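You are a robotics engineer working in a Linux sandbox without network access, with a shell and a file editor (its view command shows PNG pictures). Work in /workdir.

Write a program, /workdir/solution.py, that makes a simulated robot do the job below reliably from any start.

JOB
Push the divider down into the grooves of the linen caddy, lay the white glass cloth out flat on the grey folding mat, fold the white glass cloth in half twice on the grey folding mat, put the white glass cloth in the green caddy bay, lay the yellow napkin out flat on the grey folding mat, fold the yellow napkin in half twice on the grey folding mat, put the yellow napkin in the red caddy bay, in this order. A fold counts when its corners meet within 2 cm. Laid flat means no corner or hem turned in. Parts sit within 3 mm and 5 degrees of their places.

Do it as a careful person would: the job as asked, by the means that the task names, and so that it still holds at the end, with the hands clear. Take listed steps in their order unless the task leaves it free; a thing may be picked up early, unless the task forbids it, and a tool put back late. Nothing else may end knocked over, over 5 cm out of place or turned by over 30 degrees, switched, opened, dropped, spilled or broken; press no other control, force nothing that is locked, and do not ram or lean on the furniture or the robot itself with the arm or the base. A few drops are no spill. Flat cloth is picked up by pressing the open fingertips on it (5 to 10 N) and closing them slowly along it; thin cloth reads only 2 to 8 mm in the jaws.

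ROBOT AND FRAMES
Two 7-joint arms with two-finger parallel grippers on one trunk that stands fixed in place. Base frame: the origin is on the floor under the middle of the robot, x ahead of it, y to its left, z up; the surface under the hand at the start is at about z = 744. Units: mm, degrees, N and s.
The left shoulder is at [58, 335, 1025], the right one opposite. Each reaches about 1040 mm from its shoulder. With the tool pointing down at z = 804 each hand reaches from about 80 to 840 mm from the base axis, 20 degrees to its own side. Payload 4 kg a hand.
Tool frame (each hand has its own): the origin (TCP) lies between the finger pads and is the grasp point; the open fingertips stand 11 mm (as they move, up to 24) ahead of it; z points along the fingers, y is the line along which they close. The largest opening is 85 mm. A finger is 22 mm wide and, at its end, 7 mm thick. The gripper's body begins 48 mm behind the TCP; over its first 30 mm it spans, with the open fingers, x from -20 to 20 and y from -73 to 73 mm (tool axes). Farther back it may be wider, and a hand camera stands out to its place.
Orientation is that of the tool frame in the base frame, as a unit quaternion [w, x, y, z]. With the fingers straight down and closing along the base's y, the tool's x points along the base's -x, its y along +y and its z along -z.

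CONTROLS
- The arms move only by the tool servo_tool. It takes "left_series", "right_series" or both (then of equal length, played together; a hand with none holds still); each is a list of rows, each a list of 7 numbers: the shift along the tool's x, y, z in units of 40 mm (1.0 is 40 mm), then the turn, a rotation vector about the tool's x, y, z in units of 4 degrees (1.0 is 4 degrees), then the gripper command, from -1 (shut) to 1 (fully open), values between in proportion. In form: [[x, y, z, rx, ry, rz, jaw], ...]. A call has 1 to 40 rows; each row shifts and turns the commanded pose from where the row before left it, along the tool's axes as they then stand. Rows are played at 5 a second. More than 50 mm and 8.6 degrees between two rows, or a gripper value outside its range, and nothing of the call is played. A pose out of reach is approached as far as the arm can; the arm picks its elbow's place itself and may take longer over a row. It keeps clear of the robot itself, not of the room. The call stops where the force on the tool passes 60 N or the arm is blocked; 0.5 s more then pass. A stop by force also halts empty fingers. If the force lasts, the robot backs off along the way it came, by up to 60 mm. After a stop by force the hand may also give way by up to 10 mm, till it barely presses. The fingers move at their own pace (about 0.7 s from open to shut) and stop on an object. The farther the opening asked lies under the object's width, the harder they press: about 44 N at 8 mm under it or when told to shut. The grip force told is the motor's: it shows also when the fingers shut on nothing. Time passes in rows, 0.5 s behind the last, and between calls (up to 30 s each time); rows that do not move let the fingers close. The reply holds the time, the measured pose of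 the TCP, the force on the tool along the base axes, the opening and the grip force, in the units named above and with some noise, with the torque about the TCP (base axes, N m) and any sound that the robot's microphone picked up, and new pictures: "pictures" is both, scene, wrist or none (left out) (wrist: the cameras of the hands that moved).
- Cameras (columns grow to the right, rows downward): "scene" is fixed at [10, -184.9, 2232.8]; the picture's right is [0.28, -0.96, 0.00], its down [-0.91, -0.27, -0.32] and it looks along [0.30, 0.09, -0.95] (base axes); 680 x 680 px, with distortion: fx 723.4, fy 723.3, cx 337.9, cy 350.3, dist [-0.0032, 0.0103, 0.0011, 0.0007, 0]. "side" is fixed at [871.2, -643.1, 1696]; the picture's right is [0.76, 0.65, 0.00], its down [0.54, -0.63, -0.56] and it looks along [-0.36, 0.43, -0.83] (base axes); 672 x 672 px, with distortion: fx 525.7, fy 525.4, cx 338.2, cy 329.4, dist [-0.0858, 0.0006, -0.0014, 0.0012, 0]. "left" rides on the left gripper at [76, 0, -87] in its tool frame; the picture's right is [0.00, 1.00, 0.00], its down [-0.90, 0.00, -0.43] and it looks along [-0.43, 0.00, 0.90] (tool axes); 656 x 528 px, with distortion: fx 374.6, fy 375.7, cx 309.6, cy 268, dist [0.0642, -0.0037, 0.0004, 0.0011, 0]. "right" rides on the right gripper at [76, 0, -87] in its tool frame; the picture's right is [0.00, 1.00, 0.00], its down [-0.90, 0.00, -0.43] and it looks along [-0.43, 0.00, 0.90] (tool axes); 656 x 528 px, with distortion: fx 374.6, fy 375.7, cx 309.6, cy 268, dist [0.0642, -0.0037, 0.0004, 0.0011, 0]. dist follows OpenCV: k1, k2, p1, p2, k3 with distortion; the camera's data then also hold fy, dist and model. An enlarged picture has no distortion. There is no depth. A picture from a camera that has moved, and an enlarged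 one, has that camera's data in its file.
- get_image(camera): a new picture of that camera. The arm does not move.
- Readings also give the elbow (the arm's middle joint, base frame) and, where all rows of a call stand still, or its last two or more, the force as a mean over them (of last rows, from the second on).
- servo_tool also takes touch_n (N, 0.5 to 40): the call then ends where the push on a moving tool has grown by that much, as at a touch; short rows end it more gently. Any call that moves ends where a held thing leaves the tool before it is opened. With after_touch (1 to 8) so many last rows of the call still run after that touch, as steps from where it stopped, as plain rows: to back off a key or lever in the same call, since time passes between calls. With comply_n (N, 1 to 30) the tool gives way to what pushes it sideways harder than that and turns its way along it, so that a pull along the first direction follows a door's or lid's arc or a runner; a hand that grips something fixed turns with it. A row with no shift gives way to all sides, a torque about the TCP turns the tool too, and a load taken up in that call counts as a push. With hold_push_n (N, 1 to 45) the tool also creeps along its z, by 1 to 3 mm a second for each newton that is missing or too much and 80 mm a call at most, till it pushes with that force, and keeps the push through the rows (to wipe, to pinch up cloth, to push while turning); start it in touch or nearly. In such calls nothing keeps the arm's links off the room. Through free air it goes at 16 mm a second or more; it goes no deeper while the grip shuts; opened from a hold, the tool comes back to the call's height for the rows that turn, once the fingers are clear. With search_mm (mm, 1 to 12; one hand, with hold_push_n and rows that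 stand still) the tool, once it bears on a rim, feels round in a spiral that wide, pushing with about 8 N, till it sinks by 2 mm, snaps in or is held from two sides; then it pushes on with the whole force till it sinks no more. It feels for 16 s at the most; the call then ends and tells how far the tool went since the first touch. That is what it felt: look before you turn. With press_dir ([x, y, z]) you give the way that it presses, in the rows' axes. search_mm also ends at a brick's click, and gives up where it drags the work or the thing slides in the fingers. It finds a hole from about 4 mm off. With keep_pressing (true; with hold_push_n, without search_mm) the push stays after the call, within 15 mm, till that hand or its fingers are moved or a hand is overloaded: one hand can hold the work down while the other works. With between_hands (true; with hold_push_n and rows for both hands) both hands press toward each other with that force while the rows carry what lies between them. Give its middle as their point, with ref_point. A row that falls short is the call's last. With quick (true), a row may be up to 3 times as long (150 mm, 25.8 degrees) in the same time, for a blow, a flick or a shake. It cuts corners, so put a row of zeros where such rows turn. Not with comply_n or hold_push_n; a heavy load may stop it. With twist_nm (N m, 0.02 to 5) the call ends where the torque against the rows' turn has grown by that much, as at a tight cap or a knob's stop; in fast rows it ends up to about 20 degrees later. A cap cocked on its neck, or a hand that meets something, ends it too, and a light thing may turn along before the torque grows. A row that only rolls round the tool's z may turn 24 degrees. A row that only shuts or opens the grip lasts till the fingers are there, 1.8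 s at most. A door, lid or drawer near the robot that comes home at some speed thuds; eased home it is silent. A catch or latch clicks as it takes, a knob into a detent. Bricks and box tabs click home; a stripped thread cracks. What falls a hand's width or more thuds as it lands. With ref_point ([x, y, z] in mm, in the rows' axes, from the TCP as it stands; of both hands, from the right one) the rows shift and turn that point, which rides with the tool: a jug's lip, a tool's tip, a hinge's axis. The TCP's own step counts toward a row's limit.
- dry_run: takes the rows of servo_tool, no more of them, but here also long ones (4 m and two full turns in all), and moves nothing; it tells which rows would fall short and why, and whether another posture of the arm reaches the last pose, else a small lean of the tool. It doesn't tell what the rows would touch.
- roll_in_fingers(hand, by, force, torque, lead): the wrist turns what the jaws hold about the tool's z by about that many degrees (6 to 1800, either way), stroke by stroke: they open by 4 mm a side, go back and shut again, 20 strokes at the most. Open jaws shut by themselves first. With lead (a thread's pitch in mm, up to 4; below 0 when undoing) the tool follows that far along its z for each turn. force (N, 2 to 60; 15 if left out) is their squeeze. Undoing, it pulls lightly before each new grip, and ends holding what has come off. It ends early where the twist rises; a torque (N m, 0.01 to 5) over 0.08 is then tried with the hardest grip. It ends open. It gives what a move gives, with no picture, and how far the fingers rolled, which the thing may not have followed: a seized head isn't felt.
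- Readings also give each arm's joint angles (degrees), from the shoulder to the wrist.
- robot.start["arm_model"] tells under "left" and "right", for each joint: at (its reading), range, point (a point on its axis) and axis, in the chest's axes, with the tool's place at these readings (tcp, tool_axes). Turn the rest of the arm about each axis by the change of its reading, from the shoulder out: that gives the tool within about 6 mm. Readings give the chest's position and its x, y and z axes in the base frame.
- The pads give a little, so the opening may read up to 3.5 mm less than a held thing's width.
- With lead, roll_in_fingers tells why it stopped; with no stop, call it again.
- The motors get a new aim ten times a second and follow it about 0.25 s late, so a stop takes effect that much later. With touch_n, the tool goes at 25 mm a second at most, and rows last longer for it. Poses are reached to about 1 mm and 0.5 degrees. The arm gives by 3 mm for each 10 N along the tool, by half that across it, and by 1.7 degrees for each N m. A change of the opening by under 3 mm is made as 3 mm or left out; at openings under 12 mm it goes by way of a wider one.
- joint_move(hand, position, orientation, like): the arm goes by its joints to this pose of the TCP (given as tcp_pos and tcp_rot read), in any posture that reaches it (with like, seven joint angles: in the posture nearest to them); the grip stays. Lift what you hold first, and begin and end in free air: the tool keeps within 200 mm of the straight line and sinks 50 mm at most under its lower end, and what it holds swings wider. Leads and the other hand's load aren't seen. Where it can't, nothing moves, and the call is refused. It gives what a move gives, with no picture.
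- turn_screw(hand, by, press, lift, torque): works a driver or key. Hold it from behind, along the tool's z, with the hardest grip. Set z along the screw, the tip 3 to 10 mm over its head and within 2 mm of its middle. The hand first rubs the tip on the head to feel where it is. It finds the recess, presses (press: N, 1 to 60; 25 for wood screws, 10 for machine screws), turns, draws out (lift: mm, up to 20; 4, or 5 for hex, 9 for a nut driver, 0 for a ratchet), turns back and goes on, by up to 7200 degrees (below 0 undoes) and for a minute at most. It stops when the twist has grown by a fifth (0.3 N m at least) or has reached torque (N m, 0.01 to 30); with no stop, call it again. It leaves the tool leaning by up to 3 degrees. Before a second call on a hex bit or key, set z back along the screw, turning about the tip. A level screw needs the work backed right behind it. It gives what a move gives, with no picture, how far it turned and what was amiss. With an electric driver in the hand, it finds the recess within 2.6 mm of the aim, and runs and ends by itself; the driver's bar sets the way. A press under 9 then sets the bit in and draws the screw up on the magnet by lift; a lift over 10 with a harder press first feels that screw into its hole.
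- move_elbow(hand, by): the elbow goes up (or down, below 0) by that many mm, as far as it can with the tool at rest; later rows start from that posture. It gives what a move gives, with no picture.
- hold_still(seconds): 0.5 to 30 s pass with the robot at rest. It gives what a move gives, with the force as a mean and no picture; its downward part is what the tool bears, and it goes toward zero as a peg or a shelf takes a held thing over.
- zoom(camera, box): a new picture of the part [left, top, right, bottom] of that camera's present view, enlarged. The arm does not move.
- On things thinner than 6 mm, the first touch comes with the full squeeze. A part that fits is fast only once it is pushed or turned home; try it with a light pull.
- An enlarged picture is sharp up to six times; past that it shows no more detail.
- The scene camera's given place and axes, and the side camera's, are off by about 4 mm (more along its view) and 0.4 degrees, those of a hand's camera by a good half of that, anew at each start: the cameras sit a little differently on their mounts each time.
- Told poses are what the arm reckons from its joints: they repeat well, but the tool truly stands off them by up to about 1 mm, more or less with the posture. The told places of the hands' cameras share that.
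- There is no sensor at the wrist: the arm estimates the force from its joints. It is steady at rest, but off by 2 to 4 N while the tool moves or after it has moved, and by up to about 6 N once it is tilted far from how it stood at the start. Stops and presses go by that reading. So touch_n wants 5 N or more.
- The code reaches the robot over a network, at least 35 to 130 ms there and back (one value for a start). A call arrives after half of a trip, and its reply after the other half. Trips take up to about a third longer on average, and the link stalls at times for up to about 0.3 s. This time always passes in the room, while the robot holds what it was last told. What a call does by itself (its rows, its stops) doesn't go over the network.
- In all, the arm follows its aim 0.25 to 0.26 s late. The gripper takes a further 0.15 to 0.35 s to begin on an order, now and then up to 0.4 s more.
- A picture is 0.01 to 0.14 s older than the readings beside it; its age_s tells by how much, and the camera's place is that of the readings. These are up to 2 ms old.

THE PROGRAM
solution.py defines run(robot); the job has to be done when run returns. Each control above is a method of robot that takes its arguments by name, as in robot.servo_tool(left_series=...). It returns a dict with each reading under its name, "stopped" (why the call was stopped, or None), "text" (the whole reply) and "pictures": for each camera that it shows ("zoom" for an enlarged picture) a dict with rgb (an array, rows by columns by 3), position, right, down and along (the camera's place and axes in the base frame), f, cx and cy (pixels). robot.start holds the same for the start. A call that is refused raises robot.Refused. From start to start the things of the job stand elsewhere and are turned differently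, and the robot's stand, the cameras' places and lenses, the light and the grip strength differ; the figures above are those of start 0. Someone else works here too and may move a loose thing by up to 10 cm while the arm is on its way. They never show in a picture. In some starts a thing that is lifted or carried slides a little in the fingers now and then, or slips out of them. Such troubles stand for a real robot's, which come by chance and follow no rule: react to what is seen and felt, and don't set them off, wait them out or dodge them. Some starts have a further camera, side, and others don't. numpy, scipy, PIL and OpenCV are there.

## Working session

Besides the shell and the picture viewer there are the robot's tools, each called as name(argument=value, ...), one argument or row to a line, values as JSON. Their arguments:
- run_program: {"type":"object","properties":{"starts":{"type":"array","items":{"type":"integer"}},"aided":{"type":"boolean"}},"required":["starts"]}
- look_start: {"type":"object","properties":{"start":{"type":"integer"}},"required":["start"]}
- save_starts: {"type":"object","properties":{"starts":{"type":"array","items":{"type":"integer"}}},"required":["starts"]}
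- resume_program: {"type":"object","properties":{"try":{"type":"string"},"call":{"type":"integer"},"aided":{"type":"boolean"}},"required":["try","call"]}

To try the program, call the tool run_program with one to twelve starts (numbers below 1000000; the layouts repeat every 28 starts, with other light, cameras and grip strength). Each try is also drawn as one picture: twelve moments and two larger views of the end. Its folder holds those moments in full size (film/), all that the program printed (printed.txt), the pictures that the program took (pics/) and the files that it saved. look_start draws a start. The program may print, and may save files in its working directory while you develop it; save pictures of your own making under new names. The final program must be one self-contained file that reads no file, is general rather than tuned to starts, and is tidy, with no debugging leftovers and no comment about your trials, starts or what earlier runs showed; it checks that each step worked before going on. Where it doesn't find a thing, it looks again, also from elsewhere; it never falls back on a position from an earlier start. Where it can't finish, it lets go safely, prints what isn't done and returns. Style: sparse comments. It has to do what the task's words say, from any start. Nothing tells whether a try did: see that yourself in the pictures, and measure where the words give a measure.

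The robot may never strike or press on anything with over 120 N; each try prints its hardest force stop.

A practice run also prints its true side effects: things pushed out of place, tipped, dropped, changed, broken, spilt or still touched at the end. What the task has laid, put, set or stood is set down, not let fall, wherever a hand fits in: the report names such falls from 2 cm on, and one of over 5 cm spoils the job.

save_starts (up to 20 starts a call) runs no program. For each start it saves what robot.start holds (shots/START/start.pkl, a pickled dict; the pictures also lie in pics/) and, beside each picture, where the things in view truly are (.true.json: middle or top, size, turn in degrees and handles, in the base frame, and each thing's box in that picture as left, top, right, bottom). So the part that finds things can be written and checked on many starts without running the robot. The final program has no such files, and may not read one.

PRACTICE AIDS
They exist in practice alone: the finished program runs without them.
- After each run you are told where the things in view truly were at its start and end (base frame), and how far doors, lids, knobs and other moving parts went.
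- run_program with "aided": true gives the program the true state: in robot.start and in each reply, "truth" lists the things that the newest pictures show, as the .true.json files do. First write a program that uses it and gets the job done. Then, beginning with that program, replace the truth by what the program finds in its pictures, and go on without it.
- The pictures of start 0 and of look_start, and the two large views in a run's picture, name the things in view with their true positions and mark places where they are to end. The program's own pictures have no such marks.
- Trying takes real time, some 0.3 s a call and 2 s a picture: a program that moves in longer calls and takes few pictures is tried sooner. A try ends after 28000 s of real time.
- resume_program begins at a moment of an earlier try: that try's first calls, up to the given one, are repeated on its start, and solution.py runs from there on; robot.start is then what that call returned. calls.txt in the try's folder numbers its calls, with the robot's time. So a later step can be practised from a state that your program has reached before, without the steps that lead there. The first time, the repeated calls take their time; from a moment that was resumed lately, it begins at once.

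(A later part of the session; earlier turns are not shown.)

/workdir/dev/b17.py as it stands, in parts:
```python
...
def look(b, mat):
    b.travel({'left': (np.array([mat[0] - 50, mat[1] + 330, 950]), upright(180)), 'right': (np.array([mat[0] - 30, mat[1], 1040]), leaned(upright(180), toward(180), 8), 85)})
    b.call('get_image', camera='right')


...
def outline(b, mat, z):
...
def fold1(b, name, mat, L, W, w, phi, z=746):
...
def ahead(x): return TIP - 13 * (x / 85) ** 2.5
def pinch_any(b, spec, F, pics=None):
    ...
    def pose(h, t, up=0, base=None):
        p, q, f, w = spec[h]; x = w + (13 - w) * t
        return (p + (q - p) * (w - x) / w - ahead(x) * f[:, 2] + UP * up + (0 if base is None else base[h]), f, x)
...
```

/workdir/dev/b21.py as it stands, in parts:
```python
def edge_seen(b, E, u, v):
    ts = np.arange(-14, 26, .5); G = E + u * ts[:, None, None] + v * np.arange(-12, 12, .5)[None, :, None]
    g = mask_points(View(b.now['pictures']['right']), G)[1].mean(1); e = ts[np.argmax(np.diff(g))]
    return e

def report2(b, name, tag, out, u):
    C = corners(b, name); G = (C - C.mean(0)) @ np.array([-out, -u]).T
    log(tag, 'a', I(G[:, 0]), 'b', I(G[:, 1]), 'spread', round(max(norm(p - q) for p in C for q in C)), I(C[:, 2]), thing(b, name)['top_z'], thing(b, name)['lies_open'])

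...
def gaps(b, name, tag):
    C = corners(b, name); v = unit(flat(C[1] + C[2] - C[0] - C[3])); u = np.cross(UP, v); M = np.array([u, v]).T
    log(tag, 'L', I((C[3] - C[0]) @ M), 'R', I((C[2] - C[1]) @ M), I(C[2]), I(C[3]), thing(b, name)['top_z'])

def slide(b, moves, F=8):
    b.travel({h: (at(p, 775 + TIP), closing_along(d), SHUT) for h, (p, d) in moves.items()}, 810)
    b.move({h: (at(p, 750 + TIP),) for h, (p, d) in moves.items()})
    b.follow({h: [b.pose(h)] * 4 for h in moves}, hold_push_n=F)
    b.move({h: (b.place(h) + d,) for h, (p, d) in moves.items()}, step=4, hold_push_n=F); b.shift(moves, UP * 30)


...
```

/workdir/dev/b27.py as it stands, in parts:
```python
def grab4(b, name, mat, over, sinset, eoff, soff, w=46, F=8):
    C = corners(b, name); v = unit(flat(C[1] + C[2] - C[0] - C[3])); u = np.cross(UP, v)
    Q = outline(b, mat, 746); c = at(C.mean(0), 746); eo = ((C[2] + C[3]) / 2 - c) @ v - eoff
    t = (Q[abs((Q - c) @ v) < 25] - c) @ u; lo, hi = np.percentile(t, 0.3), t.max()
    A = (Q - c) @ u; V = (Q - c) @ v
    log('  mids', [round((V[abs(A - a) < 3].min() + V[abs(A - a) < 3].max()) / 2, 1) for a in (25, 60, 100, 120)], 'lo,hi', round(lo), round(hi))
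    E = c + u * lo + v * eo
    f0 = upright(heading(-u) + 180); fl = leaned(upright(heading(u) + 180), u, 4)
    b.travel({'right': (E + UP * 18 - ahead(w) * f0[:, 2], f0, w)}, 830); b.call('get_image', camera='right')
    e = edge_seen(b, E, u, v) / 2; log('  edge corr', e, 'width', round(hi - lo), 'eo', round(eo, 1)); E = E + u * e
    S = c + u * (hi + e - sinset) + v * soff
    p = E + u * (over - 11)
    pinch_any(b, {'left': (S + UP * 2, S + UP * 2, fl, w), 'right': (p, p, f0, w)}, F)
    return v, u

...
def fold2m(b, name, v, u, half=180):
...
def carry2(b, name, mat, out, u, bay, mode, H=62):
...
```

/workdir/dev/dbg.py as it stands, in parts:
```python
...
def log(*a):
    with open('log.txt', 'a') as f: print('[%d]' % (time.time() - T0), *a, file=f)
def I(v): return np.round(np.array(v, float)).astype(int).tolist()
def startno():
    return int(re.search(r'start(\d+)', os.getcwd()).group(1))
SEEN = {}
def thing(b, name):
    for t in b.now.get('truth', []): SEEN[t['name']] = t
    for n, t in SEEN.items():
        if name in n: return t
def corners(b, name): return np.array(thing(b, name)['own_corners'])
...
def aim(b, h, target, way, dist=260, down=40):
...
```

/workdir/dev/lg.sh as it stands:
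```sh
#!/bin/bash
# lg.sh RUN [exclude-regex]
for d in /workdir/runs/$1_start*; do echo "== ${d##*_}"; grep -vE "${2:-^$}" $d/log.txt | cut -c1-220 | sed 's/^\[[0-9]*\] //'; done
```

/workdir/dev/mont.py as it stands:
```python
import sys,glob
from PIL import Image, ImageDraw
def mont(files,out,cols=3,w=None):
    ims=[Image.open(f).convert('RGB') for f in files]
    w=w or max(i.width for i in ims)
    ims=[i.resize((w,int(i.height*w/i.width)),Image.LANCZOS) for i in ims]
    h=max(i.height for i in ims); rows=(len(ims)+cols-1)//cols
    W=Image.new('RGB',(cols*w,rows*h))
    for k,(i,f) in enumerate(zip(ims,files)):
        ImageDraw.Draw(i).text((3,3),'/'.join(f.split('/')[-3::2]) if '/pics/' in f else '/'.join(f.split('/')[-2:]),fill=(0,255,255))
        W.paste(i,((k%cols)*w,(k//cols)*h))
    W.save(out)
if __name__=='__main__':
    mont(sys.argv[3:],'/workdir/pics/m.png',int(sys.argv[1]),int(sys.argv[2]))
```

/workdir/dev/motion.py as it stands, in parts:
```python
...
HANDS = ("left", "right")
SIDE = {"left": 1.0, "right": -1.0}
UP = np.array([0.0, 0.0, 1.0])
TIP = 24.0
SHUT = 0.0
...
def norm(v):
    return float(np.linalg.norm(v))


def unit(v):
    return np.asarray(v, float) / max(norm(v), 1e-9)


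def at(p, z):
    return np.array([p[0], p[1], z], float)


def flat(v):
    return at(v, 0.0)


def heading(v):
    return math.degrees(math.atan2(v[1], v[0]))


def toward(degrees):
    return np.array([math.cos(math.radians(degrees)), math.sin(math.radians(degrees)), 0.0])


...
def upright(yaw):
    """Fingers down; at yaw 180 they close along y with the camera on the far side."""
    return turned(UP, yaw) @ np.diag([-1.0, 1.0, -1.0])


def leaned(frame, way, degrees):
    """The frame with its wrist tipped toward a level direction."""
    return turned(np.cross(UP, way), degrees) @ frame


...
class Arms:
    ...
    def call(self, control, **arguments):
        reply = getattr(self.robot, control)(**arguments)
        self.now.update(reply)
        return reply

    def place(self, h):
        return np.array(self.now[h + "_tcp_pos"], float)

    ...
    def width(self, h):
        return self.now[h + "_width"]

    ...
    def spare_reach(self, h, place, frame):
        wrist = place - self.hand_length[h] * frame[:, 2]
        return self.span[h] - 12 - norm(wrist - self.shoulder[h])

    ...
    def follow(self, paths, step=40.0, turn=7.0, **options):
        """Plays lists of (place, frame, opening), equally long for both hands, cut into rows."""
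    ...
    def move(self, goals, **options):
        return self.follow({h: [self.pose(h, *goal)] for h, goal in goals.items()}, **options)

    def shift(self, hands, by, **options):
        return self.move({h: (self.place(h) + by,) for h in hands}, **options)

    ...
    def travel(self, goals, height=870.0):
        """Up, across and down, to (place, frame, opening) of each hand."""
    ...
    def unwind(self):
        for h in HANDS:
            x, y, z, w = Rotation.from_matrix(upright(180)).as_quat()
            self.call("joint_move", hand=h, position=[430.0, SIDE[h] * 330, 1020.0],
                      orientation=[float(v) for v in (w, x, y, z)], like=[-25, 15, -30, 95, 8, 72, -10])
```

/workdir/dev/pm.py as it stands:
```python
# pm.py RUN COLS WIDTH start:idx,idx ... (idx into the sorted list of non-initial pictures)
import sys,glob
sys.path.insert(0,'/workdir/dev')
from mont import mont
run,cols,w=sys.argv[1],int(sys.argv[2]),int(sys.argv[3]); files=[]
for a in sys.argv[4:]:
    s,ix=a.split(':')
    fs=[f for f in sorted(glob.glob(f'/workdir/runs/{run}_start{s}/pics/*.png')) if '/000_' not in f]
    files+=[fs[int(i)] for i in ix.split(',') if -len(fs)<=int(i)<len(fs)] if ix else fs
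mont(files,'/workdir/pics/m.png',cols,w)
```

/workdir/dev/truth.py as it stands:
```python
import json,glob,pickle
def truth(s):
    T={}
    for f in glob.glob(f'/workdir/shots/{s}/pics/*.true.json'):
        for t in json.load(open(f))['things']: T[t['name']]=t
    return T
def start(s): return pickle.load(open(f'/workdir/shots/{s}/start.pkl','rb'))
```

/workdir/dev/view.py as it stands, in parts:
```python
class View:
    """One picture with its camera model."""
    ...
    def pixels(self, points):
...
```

```bash
cd /workdir; cat > dev/b31.py <<'E'

def unpinch(b, h, w=46):
    b.follow({h: [b.pose(h)] * 3}, hold_push_n=8)
    b.follow({h: [b.pose(h, None, None, x) for x in (14, 22, 30, 38, w, w + 6, w + 6)]}, hold_push_n=8)
    b.shift([h], UP * 25)

def grab5(b, name, mat, over, sinset, soff, limit, w=46, F=8):
    C = corners(b, name); v = unit(flat(C[1] + C[2] - C[0] - C[3])); u = np.cross(UP, v)
    Q = outline(b, mat, 746); c = at(C.mean(0), 746); eo = ((C[2] + C[3]) / 2 - c) @ v - 1
    t = (Q[abs((Q - c) @ v) < 25] - c) @ u; lo, hi = np.percentile(t, 0.3), t.max()
    E = c + u * lo + v * eo
    f0 = upright(heading(-u) + 180); fl = leaned(upright(heading(u) + 180), u, 4)
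    b.travel({'right': (E + UP * 18 - ahead(w) * f0[:, 2], f0, w)}, 830); b.call('get_image', camera='right')
    e = edge_seen(b, E, u, v) / 2; E = E + u * e
    S = c + u * (hi + e - sinset) + v * soff + UP * 2
    p = E + u * (over - 11)
    pinch_any(b, {'left': (S, S, fl, w), 'right': (p, p, f0, w)}, F)
    for d in (-4, 4):
        if b.width('left') < limit: break
        unpinch(b, 'left'); pinch_any(b, {'left': (S + v * d, S + v * d, fl, w)}, F)
    return v, u

def closeup(b, p, way, dist=150, down=42, zoom=True):
    goal = aim(b, 'right', p, way, dist, down)
    b.travel({'right': goal}, 850); r = b.call('get_image', camera='right')

def deck(b, name, v, u, z, tag, F=5):
    C = corners(b, name); D = flat(C[1] - C[0]); spread = max(norm(p - q) for p in C for q in C)
    if spread < 13: return
    half = flat(C[1] + C[2] - C[0] - C[3]) / 2
    side = 100 if half @ u > 6 else 30
    d = D * .9
    p = C[0] + v * 28 + u * side
    b.travel({'right': (at(p, z + 25 + TIP), upright(heading(u) + 180), SHUT)}, 830)
    b.move({'right': (at(p, z + TIP),)})
    b.follow({'right': [b.pose('right')] * 5}, hold_push_n=F)
    b.move({'right': (b.place('right') + d + unit(d) * 1.5,)}, step=3, hold_push_n=F); b.shift(['right'], UP * 30)
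    M = (corners(b, name) - C) @ np.array([-v, -u]).T
    log('  slide at', side, 'by', I(d @ np.array([-v, -u]).T), 'moved', I(M[[0, 3, 2, 1]]))
    report2(b, name, tag, v, u)
E
cat > dev/e31.py <<'E'

def run(robot):
    b = Arms(robot); k = startno() // 28 % 6; name = 'white'
    mat = np.array(thing(b, 'mat')['top'])
    b.unwind()
    fold1(b, name, mat, 280, 360, 46, 14, 742)
    C = corners(b, name); v = unit(flat(C[1] + C[2] - C[0] - C[3])); u = np.cross(UP, v)
    slide(b, {'right': (C.mean(0) + u * 75, u * 8)})
    gaps(b, name, 'slid')
    look(b, mat)
    v, u = grab5(b, name, mat, 9.5, [23, 12][k % 2], 4, [5, 12][k % 2])
    fold2m(b, name, v, u)
    b.travel({'left': (np.array([mat[0] - 50, mat[1] + 330, 950]), upright(180))})
    for i in range(2):
        deck(b, name, v, u, 752, 'DECK')
    C = corners(b, name)
    b.travel({'right': (at(C.mean(0), 850), leaned(upright(40), toward(220), 15), 85)}, 850); b.call('get_image', camera='right')
    b.call('zoom', camera='right', box=[160, 130, 460, 430])
    look(b, mat)
    carry2(b, name, mat, v, u, 'green', 'scoop')
    d = toward(thing(b, 'linen')['yaw']); d = d * np.sign(d @ v)
    deck(b, name, d, np.cross(UP, d), 756, 'BAY')
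    B = np.array(thing(b, 'green')['top'])
    b.travel({'right': (at(B - X * 20, 960), upright(180), 85)}); b.call('get_image', camera='right')
E
cat dev/motion.py dev/view.py dev/dbg.py dev/b17.py dev/b21.py dev/b27.py dev/b29.py dev/b31.py dev/e31.py > solution.py
```

```text
(no output)
```

run_program(
  starts=[11,39,67,95,123,151],
  aided=true,
)

```text
start 11: the program ran to its end; ended at 155 s after 64 calls; force stops 0; side effects: none; picture: runs/037_start11/film.png
truly, at the start (base frame, mm): linen caddy middle [528.0, -486.0, 761.0], turned -80.0 degrees; divider middle [715.0, -19.0, 781.0], turned -75.0 degrees; white glass cloth middle [453.0, 321.0, 741.0], its own corners [[297.0, 499.0, 741.0], [320.0, 139.0, 741.0], [600.0, 148.0, 741.0], [576.0, 509.0, 741.0]], 100% lying open; grey folding mat top [485.0, -95.0, 744.0], turned -90.0 degrees; green caddy bay top [429.0, -503.0, 747.0], turned -80.0 degrees; yellow napkin middle [661.0, 326.0, 740.0], its own corners [[515.0, 493.0, 741.0], [495.0, 192.0, 741.0], [798.0, 166.0, 741.0], [817.0, 468.0, 742.0]], 100% lying open; red caddy bay top [626.0, -469.0, 747.0], turned -80.0 degrees; slotted rest middle [715.0, -19.0, 752.0], turned -75.0 degrees
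truly, at the end (base frame, mm): linen caddy middle [528.0, -486.0, 761.0], turned -80.0 degrees; divider middle [715.0, -19.0, 781.0], turned -75.0 degrees; white glass cloth middle [437.0, -507.0, 751.0], its own corners [[350.0, -430.0, 748.0], [365.0, -434.0, 748.0], [377.0, -424.0, 750.0], [361.0, -426.0, 750.0]], 28% lying open; grey folding mat top [485.0, -95.0, 744.0], turned -90.0 degrees; green caddy bay top [429.0, -503.0, 747.0], turned -80.0 degrees; yellow napkin middle [661.0, 326.0, 740.0], its own corners [[515.0, 493.0, 741.0], [495.0, 192.0, 741.0], [798.0, 166.0, 741.0], [817.0, 468.0, 742.0]], 100% lying open; red caddy bay top [626.0, -469.0, 747.0], turned -80.0 degrees; slotted rest middle [715.0, -19.0, 752.0], turned -75.0 degrees

start 39: the program ran to its end; ended at 158 s after 64 calls; force stops 0; side effects: none; picture: runs/037_start39/film.png
truly, at the start (base frame, mm): linen caddy middle [528.0, -486.0, 761.0], turned -80.0 degrees; divider middle [715.0, -19.0, 781.0], turned -75.0 degrees; white glass cloth middle [453.0, 321.0, 741.0], its own corners [[297.0, 499.0, 741.0], [320.0, 139.0, 741.0], [600.0, 148.0, 741.0], [576.0, 509.0, 741.0]], 100% lying open; grey folding mat top [485.0, -95.0, 744.0], turned -90.0 degrees; green caddy bay top [429.0, -503.0, 747.0], turned -80.0 degrees; yellow napkin middle [661.0, 326.0, 740.0], its own corners [[515.0, 493.0, 741.0], [495.0, 192.0, 741.0], [798.0, 166.0, 741.0], [817.0, 468.0, 742.0]], 100% lying open; red caddy bay top [626.0, -469.0, 747.0], turned -80.0 degrees; slotted rest middle [715.0, -19.0, 752.0], turned -75.0 degrees
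truly, at the end (base frame, mm): linen caddy middle [528.0, -486.0, 761.0], turned -80.0 degrees; divider middle [715.0, -19.0, 781.0], turned -75.0 degrees; white glass cloth middle [438.0, -505.0, 751.0], its own corners [[356.0, -424.0, 748.0], [366.0, -433.0, 748.0], [368.0, -427.0, 750.0], [370.0, -424.0, 751.0]], 27% lying open; grey folding mat top [485.0, -95.0, 744.0], turned -90.0 degrees; green caddy bay top [429.0, -503.0, 747.0], turned -80.0 degrees; yellow napkin middle [661.0, 326.0, 740.0], its own corners [[515.0, 493.0, 741.0], [495.0, 191.0, 741.0], [798.0, 166.0, 741.0], [817.0, 468.0, 742.0]], 100% lying open; red caddy bay top [626.0, -469.0, 747.0], turned -80.0 degrees; slotted rest middle [715.0, -19.0, 752.0], turned -75.0 degrees

start 67: the program ran to its end; ended at 158 s after 64 calls; force stops 0; side effects: none; picture: runs/037_start67/film.png
truly, at the start (base frame, mm): linen caddy middle [528.0, -486.0, 761.0], turned -80.0 degrees; divider middle [715.0, -19.0, 781.0], turned -75.0 degrees; white glass cloth middle [453.0, 321.0, 741.0], its own corners [[297.0, 499.0, 741.0], [320.0, 139.0, 741.0], [600.0, 148.0, 741.0], [576.0, 509.0, 741.0]], 100% lying open; grey folding mat top [485.0, -95.0, 744.0], turned -90.0 degrees; green caddy bay top [429.0, -503.0, 747.0], turned -80.0 degrees; yellow napkin middle [661.0, 326.0, 740.0], its own corners [[515.0, 493.0, 741.0], [495.0, 192.0, 741.0], [798.0, 166.0, 741.0], [817.0, 468.0, 742.0]], 100% lying open; red caddy bay top [626.0, -469.0, 747.0], turned -80.0 degrees; slotted rest middle [715.0, -19.0, 752.0], turned -75.0 degrees
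truly, at the end (base frame, mm): linen caddy middle [528.0, -486.0, 761.0], turned -80.0 degrees; divider middle [715.0, -19.0, 781.0], turned -75.0 degrees; white glass cloth middle [428.0, -498.0, 752.0], its own corners [[348.0, -428.0, 751.0], [350.0, -423.0, 748.0], [351.0, -415.0, 750.0], [358.0, -424.0, 751.0]], 27% lying open; grey folding mat top [485.0, -95.0, 744.0], turned -90.0 degrees; green caddy bay top [429.0, -503.0, 747.0], turned -80.0 degrees; yellow napkin middle [661.0, 326.0, 740.0], its own corners [[515.0, 493.0, 741.0], [495.0, 191.0, 741.0], [798.0, 166.0, 741.0], [817.0, 468.0, 742.0]], 100% lying open; red caddy bay top [626.0, -469.0, 747.0], turned -80.0 degrees; slotted rest middle [715.0, -19.0, 752.0], turned -75.0 degrees

start 95: the program ran to its end; ended at 159 s after 64 calls; force stops 0; side effects: none; picture: runs/037_start95/film.png
truly, at the start (base frame, mm): linen caddy middle [528.0, -486.0, 761.0], turned -80.0 degrees; divider middle [715.0, -19.0, 781.0], turned -75.0 degrees; white glass cloth middle [453.0, 321.0, 741.0], its own corners [[297.0, 499.0, 741.0], [320.0, 139.0, 741.0], [600.0, 148.0, 741.0], [576.0, 509.0, 741.0]], 100% lying open; grey folding mat top [485.0, -95.0, 744.0], turned -90.0 degrees; green caddy bay top [429.0, -503.0, 747.0], turned -80.0 degrees; yellow napkin middle [661.0, 326.0, 740.0], its own corners [[515.0, 493.0, 741.0], [495.0, 192.0, 741.0], [798.0, 166.0, 741.0], [817.0, 468.0, 742.0]], 100% lying open; red caddy bay top [626.0, -469.0, 747.0], turned -80.0 degrees; slotted rest middle [715.0, -19.0, 752.0], turned -75.0 degrees
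truly, at the end (base frame, mm): linen caddy middle [528.0, -486.0, 761.0], turned -80.0 degrees; divider middle [715.0, -19.0, 781.0], turned -75.0 degrees; white glass cloth middle [434.0, -513.0, 751.0], its own corners [[353.0, -432.0, 749.0], [360.0, -443.0, 748.0], [362.0, -435.0, 750.0], [368.0, -433.0, 751.0]], 26% lying open; grey folding mat top [485.0, -95.0, 744.0], turned -90.0 degrees; green caddy bay top [429.0, -503.0, 747.0], turned -80.0 degrees; yellow napkin middle [661.0, 326.0, 740.0], its own corners [[515.0, 493.0, 741.0], [495.0, 192.0, 741.0], [798.0, 166.0, 741.0], [817.0, 468.0, 742.0]], 100% lying open; red caddy bay top [626.0, -469.0, 747.0], turned -80.0 degrees; slotted rest middle [715.0, -19.0, 752.0], turned -75.0 degrees

start 123: the program ran to its end; ended at 143 s after 59 calls; force stops 0; side effects: none; picture: runs/037_start123/film.png
truly, at the start (base frame, mm): linen caddy middle [528.0, -486.0, 761.0], turned -80.0 degrees; divider middle [715.0, -19.0, 781.0], turned -75.0 degrees; white glass cloth middle [453.0, 321.0, 741.0], its own corners [[297.0, 499.0, 741.0], [320.0, 139.0, 741.0], [600.0, 148.0, 741.0], [576.0, 509.0, 741.0]], 100% lying open; grey folding mat top [485.0, -95.0, 744.0], turned -90.0 degrees; green caddy bay top [429.0, -503.0, 747.0], turned -80.0 degrees; yellow napkin middle [661.0, 326.0, 740.0], its own corners [[515.0, 493.0, 741.0], [495.0, 192.0, 741.0], [798.0, 166.0, 741.0], [817.0, 468.0, 742.0]], 100% lying open; red caddy bay top [626.0, -469.0, 747.0], turned -80.0 degrees; leaflet middle [864.0, -378.0, 873.0], turned -91.0 degrees; slotted rest middle [715.0, -19.0, 752.0], turned -75.0 degrees
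truly, at the end (base frame, mm): linen caddy middle [528.0, -486.0, 761.0], turned -80.0 degrees; divider middle [715.0, -19.0, 781.0], turned -75.0 degrees; white glass cloth middle [438.0, -497.0, 752.0], its own corners [[355.0, -424.0, 748.0], [371.0, -424.0, 748.0], [367.0, -415.0, 750.0], [371.0, -415.0, 751.0]], 28% lying open; grey folding mat top [485.0, -95.0, 744.0], turned -90.0 degrees; green caddy bay top [429.0, -503.0, 747.0], turned -80.0 degrees; yellow napkin middle [661.0, 326.0, 740.0], its own corners [[515.0, 493.0, 741.0], [495.0, 191.0, 741.0], [798.0, 166.0, 741.0], [817.0, 468.0, 742.0]], 100% lying open; red caddy bay top [626.0, -469.0, 747.0], turned -80.0 degrees; slotted rest middle [715.0, -19.0, 752.0], turned -75.0 degrees

start 151: the program ran to its end; ended at 151 s after 59 calls; force stops 0; side effects: none; picture: runs/037_start151/film.png
truly, at the start (base frame, mm): linen caddy middle [528.0, -486.0, 761.0], turned -80.0 degrees; divider middle [715.0, -19.0, 781.0], turned -75.0 degrees; white glass cloth middle [453.0, 321.0, 741.0], its own corners [[297.0, 499.0, 741.0], [320.0, 139.0, 741.0], [600.0, 148.0, 741.0], [576.0, 509.0, 741.0]], 100% lying open; grey folding mat top [485.0, -95.0, 744.0], turned -90.0 degrees; green caddy bay top [429.0, -503.0, 747.0], turned -80.0 degrees; yellow napkin middle [661.0, 326.0, 740.0], its own corners [[515.0, 493.0, 741.0], [495.0, 192.0, 741.0], [798.0, 166.0, 741.0], [817.0, 468.0, 742.0]], 100% lying open; red caddy bay top [626.0, -469.0, 747.0], turned -80.0 degrees; slotted rest middle [715.0, -19.0, 752.0], turned -75.0 degrees; leaflet middle [864.0, -378.0, 873.0], turned -91.0 degrees
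truly, at the end (base frame, mm): linen caddy middle [528.0, -486.0, 761.0], turned -80.0 degrees; divider middle [715.0, -19.0, 781.0], turned -75.0 degrees; white glass cloth middle [441.0, -503.0, 751.0], its own corners [[358.0, -422.0, 748.0], [372.0, -428.0, 748.0], [375.0, -421.0, 750.0], [373.0, -419.0, 751.0]], 27% lying open; grey folding mat top [485.0, -95.0, 744.0], turned -90.0 degrees; green caddy bay top [429.0, -503.0, 747.0], turned -80.0 degrees; yellow napkin middle [661.0, 326.0, 740.0], its own corners [[515.0, 493.0, 741.0], [495.0, 192.0, 741.0], [798.0, 166.0, 741.0], [817.0, 468.0, 742.0]], 100% lying open; red caddy bay top [626.0, -469.0, 747.0], turned -80.0 degrees; slotted rest middle [715.0, -19.0, 752.0], turned -75.0 degrees
```

```bash
cd /workdir; dev/lg.sh 037 'err|gripped|drag|FOLD1| down |hang \[|^\[[0-9]*\]     '
```

```text
== start11
  pinch [(2.7, 10.0, 742), (2.7, 11.5, 741)] 758.0
slid L [-1, 12] R [3, 14] [448, -290, 745] [365, 59, 745] 761.0
  pinch [(2.4, 3.7, 746), (2.7, 3.7, 745)] 778.0
hang s [-56, -25, -28, -52] b [56, 52, 42, 55] z [29, 43, 25, 31] [(2.4, 3.8), (2.7, 3.5)]
FOLD2 a [6, -6, 1, 0] b [6, -1, -8, 3] spread 15 [747, 745, 747, 746] 776.0 0.28
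  slide at 100 by [-11, -7] moved [[0, -3], [0, -3], [0, -7], [0, 0]]
DECK a [6, -7, 1, 0] b [6, 2, -12, 4] spread 19 [747, 745, 747, 746] 776.0 0.27
  slide at 100 by [-11, -4] moved [[0, -2], [0, -3], [-1, -4], [0, 0]]
DECK a [5, -6, 1, 0] b [7, 4, -14, 3] spread 21 [747, 745, 747, 746] 776.0 0.27
  pinch [(7.3, 15.7, 748)] 778.0
END green scoop a [0, -6, 3, 3] b [12, -1, -13, 2] spread 26 [748, 748, 750, 749] 777.0 0.28
  slide at 100 by [-6, -12] moved [[1, -12], [1, -13], [0, -14], [1, -13]]
BAY a [1, -6, 2, 3] b [13, -1, -14, 2] spread 28 [748, 748, 750, 750] 775.0 0.28
== start123
  pinch [(2.8, 6.3, 742), (2.4, 13.3, 742)] 758.0
slid L [5, 11] R [2, 12] [448, -288, 745] [369, 60, 745] 760.0
  pinch [(3.6, 4.1, 747), (2.4, 6.5, 746)] 781.0
hang s [-50, -16, -19, -47] b [57, 36, 45, 49] z [29, 30, 24, 29] [(2.0, 26.2), (2.4, 5.9)]
FOLD2 a [3, -4, 2, -1] b [7, -5, 0, -2] spread 14 [749, 745, 747, 748] 774.0 0.26
  slide at 30 by [-6, -11] moved [[-4, -6], [-1, -6], [0, 0], [0, 0]]
DECK a [1, -3, 3, -1] b [3, -2, 3, -4] spread 8 [749, 745, 747, 748] 774.0 0.25
  pinch [(2.4, 27.0, 747)] 773.0
END green scoop a [-3, -5, 4, 3] b [12, -4, -2, -6] spread 19 [748, 748, 750, 751] 774.0 0.27
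  slide at 30 by [-2, -14] moved [[0, -15], [0, -15], [0, -15], [-1, -15]]
BAY a [-3, -5, 4, 4] b [12, -4, -2, -6] spread 19 [748, 748, 750, 751] 770.0 0.28
== start151
  pinch [(3.2, 4.1, 742), (2.7, 9.9, 742)] 758.0
slid L [4, 10] R [3, 9] [451, -289, 745] [365, 56, 745] 758.0
  pinch [(2.4, 5.6, 746), (3.2, 3.4, 746)] 773.0
hang s [-47, -28, -41, -46] b [53, 51, 51, 50] z [31, 34, 30, 31] [(2.4, 5.2), (2.7, 2.4)]
FOLD2 a [7, -8, 0, 1] b [6, -2, -4, -1] spread 17 [748, 745, 746, 747] 765.0 0.27
  slide at 30 by [-14, -7] moved [[-6, -4], [-4, -4], [-4, -3], [-1, 0]]
DECK a [5, -5, 0, 1] b [5, 1, -4, -2] spread 11 [748, 745, 746, 747] 765.0 0.27
  pinch [(6.5, 11.5, 748)] 767.0
END green scoop a [1, -5, 1, 3] b [11, -2, -6, -3] spread 17 [748, 748, 750, 751] 769.0 0.28
  slide at 100 by [-6, -12] moved [[3, -14], [2, -14], [1, -13], [1, -13]]
BAY a [2, -6, 1, 3] b [11, -2, -6, -4] spread 17 [748, 748, 750, 751] 769.0 0.27
== start39
  pinch [(2.7, 10.3, 741), (4.2, 2.9, 742)] 758.0
slid L [4, 11] R [5, 12] [451, -289, 745] [366, 59, 745] 759.0
  pinch [(5.7, 3.8, 746), (4.9, 3.1, 746)] 775.0
hang s [-50, -32, -36, -48] b [58, 48, 43, 45] z [29, 35, 26, 31] [(1.9, 22.8), (1.9, 22.7)]
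FOLD2 a [7, -8, 1, 1] b [11, -3, -6, -1] spread 20 [747, 745, 746, 748] 766.0 0.27
  slide at 100 by [-13, -13] moved [[-1, -16], [-2, -12], [0, -1], [0, 0]]
DECK a [7, -7, 1, 0] b [2, 4, 0, -6] spread 15 [749, 745, 746, 748] 769.0 0.26
  slide at 30 by [-12, 2] moved [[-7, 4], [-5, 1], [-3, 1], [0, 0]]
DECK a [3, -3, 2, -1] b [4, 3, -1, -6] spread 11 [748, 745, 746, 748] 771.0 0.27
  pinch [(7.6, 9.5, 749)] 770.0
END green scoop a [4, -6, 0, 2] b [8, 0, -3, -5] spread 14 [748, 748, 750, 751] 773.0 0.27
  slide at 30 by [-10, -7] moved [[-8, -8], [-8, -8], [-9, -7], [-8, -8]]
BAY a [5, -6, -1, 2] b [8, 0, -3, -5] spread 14 [748, 748, 750, 751] 773.0 0.27
== start67
  pinch [(2.8, 7.4, 742), (2.8, 5.8, 742)] 758.0
slid L [4, 7] R [3, 10] [450, -289, 745] [364, 60, 745] 759.0
  pinch [(4.3, 6.6, 746), (2.8, 4.5, 746)] 776.0
hang s [-48, -17, -21, -45] b [60, 49, 56, 57] z [31, 33, 26, 31] [(1.9, 32.0), (2.8, 4.0)]
FOLD2 a [7, -9, 0, 2] b [7, -5, -4, 2] spread 20 [749, 745, 746, 748] 770.0 0.27
  slide at 100 by [-15, -10] moved [[0, -11], [-1, -8], [0, -4], [0, 0]]
DECK a [8, -9, 0, 1] b [1, 1, -2, 0] spread 17 [748, 745, 746, 748] 770.0 0.26
  slide at 30 by [-15, 0] moved [[-8, 2], [-6, 0], [-1, 0], [0, 0]]
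DECK a [4, -5, 3, -2] b [3, 1, -2, -1] spread 10 [749, 745, 747, 748] 770.0 0.26
  pinch [(9.9, 30.1, 746)] 769.0
END green scoop a [-5, 0, 8, -3] b [5, 2, -1, -6] spread 13 [751, 748, 750, 751] 769.0 0.27
  slide at 30 by [4, -3] moved [[4, -3], [4, -3], [4, -3], [4, -3]]
BAY a [-5, 0, 8, -3] b [5, 2, -1, -6] spread 13 [751, 748, 750, 751] 769.0 0.27
== start95
  pinch [(2.9, 10.0, 741), (2.9, 7.3, 741)] 758.0
slid L [4, 12] R [3, 9] [450, -287, 745] [368, 58, 745] 757.0
  pinch [(3.1, 4.4, 746), (2.9, 4.9, 746)] 770.0
hang s [-47, -27, -35, -50] b [59, 55, 49, 43] z [30, 35, 27, 31] [(1.9, 35.3), (2.9, 4.5)]
FOLD2 a [4, -7, 1, 2] b [11, -2, -5, -5] spread 17 [745, 745, 746, 748] 767.0 0.27
  slide at 100 by [-10, -11] moved [[2, -14], [-1, -8], [0, 0], [0, 0]]
DECK a [6, -7, 0, 1] b [3, 4, 1, -7] spread 14 [748, 745, 747, 748] 769.0 0.27
  slide at 30 by [-12, 1] moved [[-6, 1], [-5, 0], [-1, -1], [0, 0]]
DECK a [3, -4, 2, -2] b [4, 4, 0, -7] spread 12 [748, 745, 746, 748] 771.0 0.27
  pinch [(6.5, 19.9, 748)] 770.0
END green scoop a [5, -7, 1, 1] b [6, 2, -1, -8] spread 15 [749, 748, 750, 751] 771.0 0.26
  slide at 30 by [-11, -4] moved [[-10, -3], [-10, -3], [-10, -4], [-10, -4]]
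BAY a [5, -7, 1, 1] b [7, 2, -1, -8] spread 15 [749, 748, 750, 751] 771.0 0.26
```

```bash
cd /workdir
python3 - <<'E'
import sys,pickle; sys.path.insert(0,'dev')
from truth import truth,start
s=start(0); print(s.keys()); print(s['pictures']['right'].keys())
import json
T=truth(0); print(json.dumps(T)[:2500])
E
python3 dev/pm.py 037 3 520 39:2,3,5 
```

```text
dict_keys(['stopped', 'text', 'clock', 'left_tcp_pos', 'left_tcp_rot', 'left_ft_force', 'left_moment', 'left_width', 'left_finger_force', 'left_joint angles', 'left_elbow', 'right_tcp_pos', 'right_tcp_rot', 'right_ft_force', 'right_moment', 'right_width', 'right_finger_force', 'right_joint angles', 'right_elbow', 'chest position', 'chest axes', 'pictures', 'arm_model'])
dict_keys(['position', 'right', 'down', 'along', 'f', 'cx', 'cy', 'fy', 'dist', 'model', 'age_s', 'rgb'])
{"linen caddy": {"name": "linen caddy", "centre": [555.0, -443.0, 761.0], "size": [236.0, 406.0, 42.0], "yaw": 88.0, "tilt": 0, "foot_top_z": [740.0, 782.0]}, "divider": {"name": "divider", "centre": [758.0, 33.0, 781.0], "size": [218.0, 8.0, 70.0], "yaw": -91.0, "tilt": 0, "foot_top_z": [746.0, 816.0], "box": [46, 366, 228, 412]}, "white glass cloth": {"name": "white glass cloth", "centre": [471.0, 290.0, 742.0], "corners": [[319.0, 124.0, 738.0], [597.0, 101.0, 745.0], [615.0, 462.0, 741.0], [336.0, 484.0, 741.0]], "top_z": 746.0, "own_corners": [[336.0, 484.0, 741.0], [319.0, 124.0, 738.0], [597.0, 101.0, 745.0], [615.0, 462.0, 741.0]], "lies_open": 1.0, "box": [159, -15, 566, 278]}, "grey folding mat": {"name": "grey folding mat", "top": [535.0, -45.0, 744.0], "size": [430.0, 350.0], "yaw": -90.0}, "green caddy bay": {"name": "green caddy bay", "top": [655.0, -447.0, 747.0], "size": [214.0, 186.0], "yaw": 88.0}, "yellow napkin": {"name": "yellow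 napkin", "centre": [695.0, 288.0, 741.0], "corners": [[524.0, 430.0, 741.0], [553.0, 129.0, 745.0], [856.0, 152.0, 741.0], [826.0, 453.0, 742.0]], "top_z": 745.0, "own_corners": [[524.0, 430.0, 741.0], [553.0, 129.0, 745.0], [856.0, 152.0, 741.0], [826.0, 453.0, 742.0]], "lies_open": 1.0, "box": [208, 267, 451, 419]}, "red caddy bay": {"name": "red caddy bay", "top": [455.0, -439.0, 747.0], "size": [214.0, 186.0], "yaw": 88.0}, "slotted rest": {"name": "slotted rest", "centre": [758.0, 33.0, 752.0], "size": [100.0, 60.0, 24.0], "yaw": -91.0, "tilt": 0, "foot_top_z": [740.0, 764.0], "box": [100, 349, 187, 377]}}
```

View /workdir/pics/m.png

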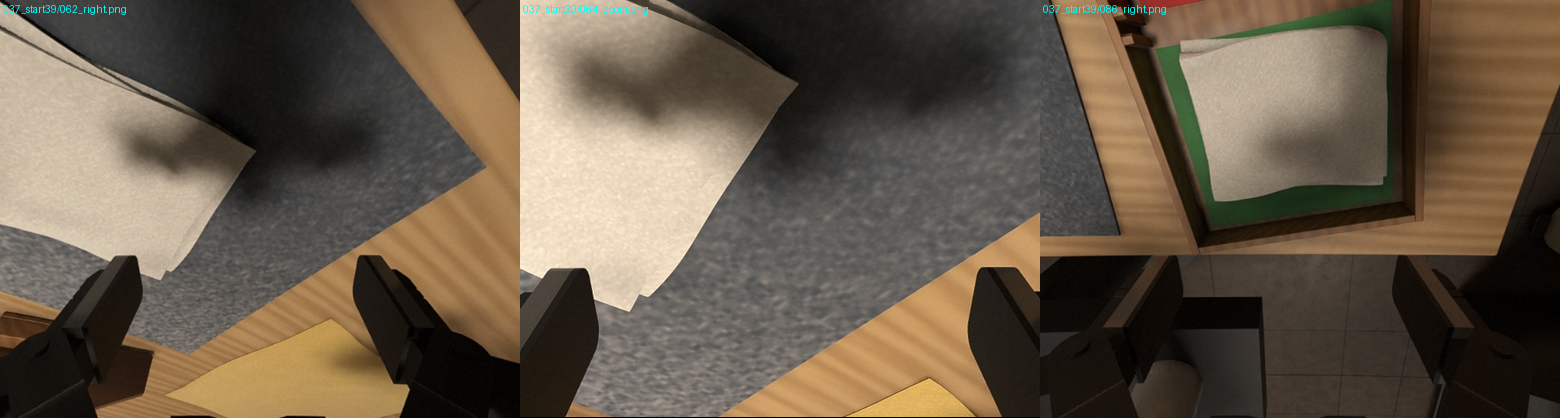

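```bash
cd /workdir; cat > dev/e32.py <<'E'

import pickle
EYE = np.array([76.0, 0.0, -87.0])
def sight(b, h, point, height, yaw=180.0):
    frame = leaned(upright(yaw), toward(yaw), 25)
    place = at(point, 744 + height) - frame @ EYE
    back = unit(flat(b.shoulder[h] - place))
    while b.spare_reach(h, place, frame) < 10: place = place + back * 10
    return place, frame, 85

def run(robot):
    b = Arms(robot); out = []
    def keep(tag, cams):
        for c in cams: out.append((tag, c, b.now['pictures'][c]))
    b.unwind()
    b.move({h: sight(b, h, (560, SIDE[h] * 330), 600) for h in HANDS}, pictures='wrist'); keep('survey', HANDS)
    mat = np.array(thing(b, 'mat')['top'])
    for yaw in (180, 90, 270):
        b.move({'right': sight(b, 'right', mat + toward(yaw) * 50, 400, yaw)}, pictures='wrist'); keep('mat%d' % yaw, ['right'])
    D = thing(b, 'divider'); p = np.array(D['centre'])
    g = sight(b, 'right', p + toward(270) * 60, 330, 270)
    b.move({'right': g}, pictures='wrist'); keep('divider', ['right']); log(I(b.place('right') - g[0]))
    K = thing(b, 'linen'); p = np.array(K['centre']); yaw = (K['yaw'] + 90 - 130) % 180 + 130
    g = sight(b, 'right', p + toward(yaw) * 30, 330, yaw)
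    b.move({'right': g}, pictures='wrist'); keep('caddy', ['right']); log(yaw, I(b.place('right') - g[0]))
    if startno() % 28 < 2:
        v = View(b.now['pictures']['right'])
        for s in (1, -1):
            c = v.pixels(at(p + toward(K['yaw']) * 107 * s, 770)); b.call('zoom', camera='right', box=[int(c[0] - 50), int(c[1] - 50), int(c[0] + 50), int(c[1] + 50)])
    thing(b, 'x')
    pickle.dump((out, SEEN), open('data.pkl', 'wb'))
E
cat dev/motion.py dev/view.py dev/dbg.py dev/e32.py > solution.py
```

```text
(no output)
```

run_program(
  starts=[336,337,339,342,344,354],
  aided=true,
)

```text
start 336: the program ran to its end; ended at 38 s after 10 calls; force stops 0; side effects: none; picture: runs/038_start336/film.png
truly, at the start (base frame, mm): linen caddy middle [555.0, -443.0, 761.0], turned 88.0 degrees; divider middle [758.0, 33.0, 781.0], turned -91.0 degrees; white glass cloth middle [471.0, 290.0, 742.0], its own corners [[336.0, 484.0, 741.0], [319.0, 124.0, 738.0], [597.0, 101.0, 745.0], [615.0, 462.0, 741.0]], 100% lying open; grey folding mat top [535.0, -45.0, 744.0], turned -90.0 degrees; green caddy bay top [655.0, -447.0, 747.0], turned 88.0 degrees; yellow napkin middle [695.0, 288.0, 741.0], its own corners [[524.0, 429.0, 741.0], [553.0, 128.0, 745.0], [856.0, 152.0, 741.0], [827.0, 453.0, 742.0]], 100% lying open; red caddy bay top [455.0, -439.0, 747.0], turned 88.0 degrees; slotted rest middle [758.0, 33.0, 752.0], turned -91.0 degrees
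truly, at the end (base frame, mm): linen caddy middle [555.0, -443.0, 761.0], turned 88.0 degrees; divider middle [758.0, 33.0, 781.0], turned -91.0 degrees; white glass cloth middle [471.0, 290.0, 742.0], its own corners [[336.0, 484.0, 741.0], [319.0, 124.0, 738.0], [597.0, 101.0, 745.0], [615.0, 462.0, 741.0]], 100% lying open; grey folding mat top [535.0, -45.0, 744.0], turned -90.0 degrees; green caddy bay top [655.0, -447.0, 747.0], turned 88.0 degrees; yellow napkin middle [695.0, 288.0, 741.0], its own corners [[524.0, 429.0, 741.0], [553.0, 128.0, 745.0], [856.0, 152.0, 741.0], [827.0, 453.0, 742.0]], 100% lying open; red caddy bay top [455.0, -439.0, 747.0], turned 88.0 degrees; leaflet middle [904.0, -344.0, 873.0], turned -87.0 degrees

start 337: the program ran to its end; ended at 35 s after 10 calls; force stops 0; side effects: none; picture: runs/038_start337/film.png
truly, at the start (base frame, mm): linen caddy middle [565.0, -583.0, 761.0], turned -84.0 degrees; divider middle [782.0, -137.0, 781.0], turned -112.0 degrees; white glass cloth middle [470.0, 184.0, 741.0], its own corners [[320.0, 367.0, 740.0], [331.0, 6.0, 741.0], [611.0, 7.0, 748.0], [599.0, 368.0, 741.0]], 100% lying open; grey folding mat top [535.0, -195.0, 744.0], turned -90.0 degrees; green caddy bay top [465.0, -593.0, 747.0], turned -84.0 degrees; yellow napkin middle [682.0, 192.0, 740.0], its own corners [[537.0, 360.0, 741.0], [515.0, 58.0, 741.0], [818.0, 31.0, 741.0], [839.0, 333.0, 742.0]], 100% lying open; red caddy bay top [664.0, -573.0, 747.0], turned -84.0 degrees; leaflet middle [905.0, -487.0, 873.0], turned -88.0 degrees
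truly, at the end (base frame, mm): linen caddy middle [565.0, -583.0, 761.0], turned -84.0 degrees; divider middle [782.0, -137.0, 781.0], turned -112.0 degrees; white glass cloth middle [470.0, 184.0, 741.0], its own corners [[320.0, 367.0, 740.0], [331.0, 6.0, 741.0], [611.0, 7.0, 748.0], [599.0, 368.0, 741.0]], 100% lying open; grey folding mat top [535.0, -195.0, 744.0], turned -90.0 degrees; green caddy bay top [465.0, -593.0, 747.0], turned -84.0 degrees; yellow napkin middle [682.0, 192.0, 740.0], its own corners [[537.0, 360.0, 741.0], [515.0, 58.0, 741.0], [818.0, 31.0, 741.0], [839.0, 333.0, 742.0]], 100% lying open; red caddy bay top [664.0, -573.0, 747.0], turned -84.0 degrees; leaflet middle [905.0, -487.0, 873.0], turned -88.0 degrees

start 339: the program ran to its end; ended at 36 s after 8 calls; force stops 0; side effects: none; picture: runs/038_start339/film.png
truly, at the start (base frame, mm): linen caddy middle [620.0, -468.0, 761.0], turned 78.0 degrees; divider middle [817.0, -36.0, 781.0], turned -87.0 degrees; white glass cloth middle [540.0, 294.0, 741.0], its own corners [[382.0, 471.0, 741.0], [408.0, 111.0, 747.0], [688.0, 123.0, 746.0], [662.0, 483.0, 741.0]], 100% lying open; grey folding mat top [585.0, -95.0, 744.0], turned -90.0 degrees; green caddy bay top [718.0, -489.0, 747.0], turned 78.0 degrees; yellow napkin middle [787.0, 273.0, 741.0], its own corners [[588.0, 372.0, 741.0], [686.0, 86.0, 746.0], [975.0, 178.0, 741.0], [877.0, 464.0, 742.0]], 100% lying open; red caddy bay top [522.0, -448.0, 747.0], turned 78.0 degrees; leaflet middle [959.0, -357.0, 873.0], turned -89.0 degrees; slotted rest middle [817.0, -36.0, 752.0], turned -87.0 degrees
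truly, at the end (base frame, mm): linen caddy middle [620.0, -468.0, 761.0], turned 78.0 degrees; divider middle [817.0, -36.0, 781.0], turned -87.0 degrees; white glass cloth middle [540.0, 294.0, 741.0], its own corners [[382.0, 471.0, 741.0], [408.0, 111.0, 747.0], [688.0, 123.0, 746.0], [662.0, 483.0, 741.0]], 100% lying open; grey folding mat top [585.0, -95.0, 744.0], turned -90.0 degrees; green caddy bay top [718.0, -489.0, 747.0], turned 78.0 degrees; yellow napkin middle [787.0, 273.0, 741.0], its own corners [[588.0, 372.0, 741.0], [686.0, 86.0, 746.0], [975.0, 178.0, 741.0], [877.0, 464.0, 742.0]], 100% lying open; red caddy bay top [522.0, -448.0, 747.0], turned 78.0 degrees; leaflet middle [959.0, -357.0, 873.0], turned -89.0 degrees

start 342: the program ran to its end; ended at 37 s after 8 calls; force stops 0; side effects: none; picture: runs/038_start342/film.png
truly, at the start (base frame, mm): linen caddy middle [518.0, -532.0, 761.0], turned -173.0 degrees; divider middle [746.0, -59.0, 781.0], turned -74.0 degrees; white glass cloth middle [455.0, 252.0, 742.0], its own corners [[302.0, 433.0, 741.0], [318.0, 72.0, 745.0], [599.0, 76.0, 746.0], [582.0, 437.0, 742.0]], 100% lying open; grey folding mat top [485.0, -95.0, 744.0], turned -90.0 degrees; green caddy bay top [506.0, -433.0, 747.0], turned -173.0 degrees; yellow napkin middle [701.0, 295.0, 740.0], its own corners [[557.0, 464.0, 741.0], [533.0, 163.0, 741.0], [835.0, 133.0, 741.0], [859.0, 435.0, 742.0]], 100% lying open; red caddy bay top [530.0, -631.0, 747.0], turned -173.0 degrees; leaflet middle [790.0, -409.0, 873.0], turned -87.0 degrees; slotted rest middle [746.0, -59.0, 752.0], turned -74.0 degrees
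truly, at the end (base frame, mm): linen caddy middle [518.0, -532.0, 761.0], turned -173.0 degrees; divider middle [746.0, -59.0, 781.0], turned -74.0 degrees; white glass cloth middle [455.0, 252.0, 742.0], its own corners [[302.0, 433.0, 741.0], [318.0, 72.0, 745.0], [599.0, 76.0, 746.0], [582.0, 437.0, 742.0]], 100% lying open; grey folding mat top [485.0, -95.0, 744.0], turned -90.0 degrees; green caddy bay top [506.0, -433.0, 747.0], turned -173.0 degrees; yellow napkin middle [701.0, 295.0, 740.0], its own corners [[557.0, 464.0, 741.0], [533.0, 163.0, 741.0], [835.0, 133.0, 741.0], [859.0, 435.0, 742.0]], 100% lying open; red caddy bay top [530.0, -631.0, 747.0], turned -173.0 degrees; leaflet middle [790.0, -409.0, 873.0], turned -87.0 degrees

start 344: the program ran to its end; ended at 35 s after 8 calls; force stops 0; side effects: none; picture: runs/038_start344/film.png
truly, at the start (base frame, mm): linen caddy middle [484.0, -579.0, 761.0], turned -92.0 degrees; divider middle [662.0, -154.0, 781.0], turned -79.0 degrees; white glass cloth middle [376.0, 200.0, 741.0], its own corners [[197.0, 332.0, 706.0], [292.0, -10.0, 745.0], [561.0, 69.0, 742.0], [448.0, 412.0, 741.0]], 100% lying open; grey folding mat top [435.0, -195.0, 744.0], turned -90.0 degrees; green caddy bay top [384.0, -576.0, 747.0], turned -92.0 degrees; yellow napkin middle [655.0, 148.0, 741.0], its own corners [[500.0, 307.0, 741.0], [496.0, 5.0, 746.0], [800.0, -5.0, 741.0], [804.0, 298.0, 742.0]], 100% lying open; red caddy bay top [584.0, -581.0, 747.0], turned -92.0 degrees; slotted rest middle [662.0, -154.0, 752.0], turned -79.0 degrees
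truly, at the end (base frame, mm): linen caddy middle [484.0, -579.0, 761.0], turned -92.0 degrees; divider middle [662.0, -154.0, 781.0], turned -79.0 degrees; white glass cloth middle [376.0, 200.0, 741.0], its own corners [[197.0, 332.0, 706.0], [292.0, -10.0, 745.0], [561.0, 69.0, 742.0], [448.0, 412.0, 741.0]], 100% lying open; grey folding mat top [435.0, -195.0, 744.0], turned -90.0 degrees; green caddy bay top [384.0, -576.0, 747.0], turned -92.0 degrees; yellow napkin middle [655.0, 148.0, 741.0], its own corners [[500.0, 307.0, 741.0], [496.0, 5.0, 746.0], [800.0, -5.0, 741.0], [804.0, 298.0, 742.0]], 100% lying open; red caddy bay top [584.0, -581.0, 747.0], turned -92.0 degrees; leaflet middle [814.0, -479.0, 873.0], turned -90.0 degrees

start 354: the program ran to its end; ended at 37 s after 8 calls; force stops 0; side effects: none; picture: runs/038_start354/film.png
truly, at the start (base frame, mm): linen caddy middle [624.0, -434.0, 761.0], turned -173.0 degrees; divider middle [817.0, 83.0, 781.0], turned -85.0 degrees; white glass cloth middle [531.0, 399.0, 741.0], its own corners [[443.0, 619.0, 741.0], [355.0, 273.0, 716.0], [611.0, 186.0, 746.0], [710.0, 534.0, 741.0]], 100% lying open; grey folding mat top [585.0, 5.0, 744.0], turned -90.0 degrees; green caddy bay top [613.0, -335.0, 747.0], turned -173.0 degrees; yellow napkin middle [797.0, 333.0, 741.0], its own corners [[679.0, 521.0, 741.0], [613.0, 225.0, 742.0], [908.0, 153.0, 741.0], [974.0, 448.0, 742.0]], 100% lying open; red caddy bay top [635.0, -533.0, 747.0], turned -173.0 degrees; slotted rest middle [817.0, 83.0, 752.0], turned -85.0 degrees
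truly, at the end (base frame, mm): linen caddy middle [624.0, -434.0, 761.0], turned -173.0 degrees; divider middle [817.0, 83.0, 781.0], turned -85.0 degrees; white glass cloth middle [531.0, 399.0, 741.0], its own corners [[443.0, 619.0, 741.0], [355.0, 273.0, 716.0], [611.0, 186.0, 746.0], [710.0, 534.0, 741.0]], 100% lying open; grey folding mat top [585.0, 5.0, 744.0], turned -90.0 degrees; green caddy bay top [613.0, -335.0, 747.0], turned -173.0 degrees; yellow napkin middle [797.0, 333.0, 741.0], its own corners [[679.0, 521.0, 741.0], [613.0, 225.0, 742.0], [908.0, 153.0, 741.0], [974.0, 448.0, 742.0]], 100% lying open; red caddy bay top [635.0, -533.0, 747.0], turned -173.0 degrees; leaflet middle [919.0, -381.0, 873.0], turned -86.0 degrees
```

```bash
cd /workdir; dev/lg.sh 038 | tr '\n' ' '; python3 dev/pm.py 038 3 520 336: 
```

```text
== start336 [0, -1, 0] 178.0 [-1, 1, 1] == start337 [0, 0, -2] 186.0 [-1, 0, 2] == start339 [0, 0, -2] 168.0 [0, 0, 0] == start342 [0, -1, -2] 277.0 [0, 0, 0] == start344 [0, -1, -1] 178.0 [-3, 1, 0] == start354 [0, 2, -2] 277.0 [-1, 1, 1] 
```

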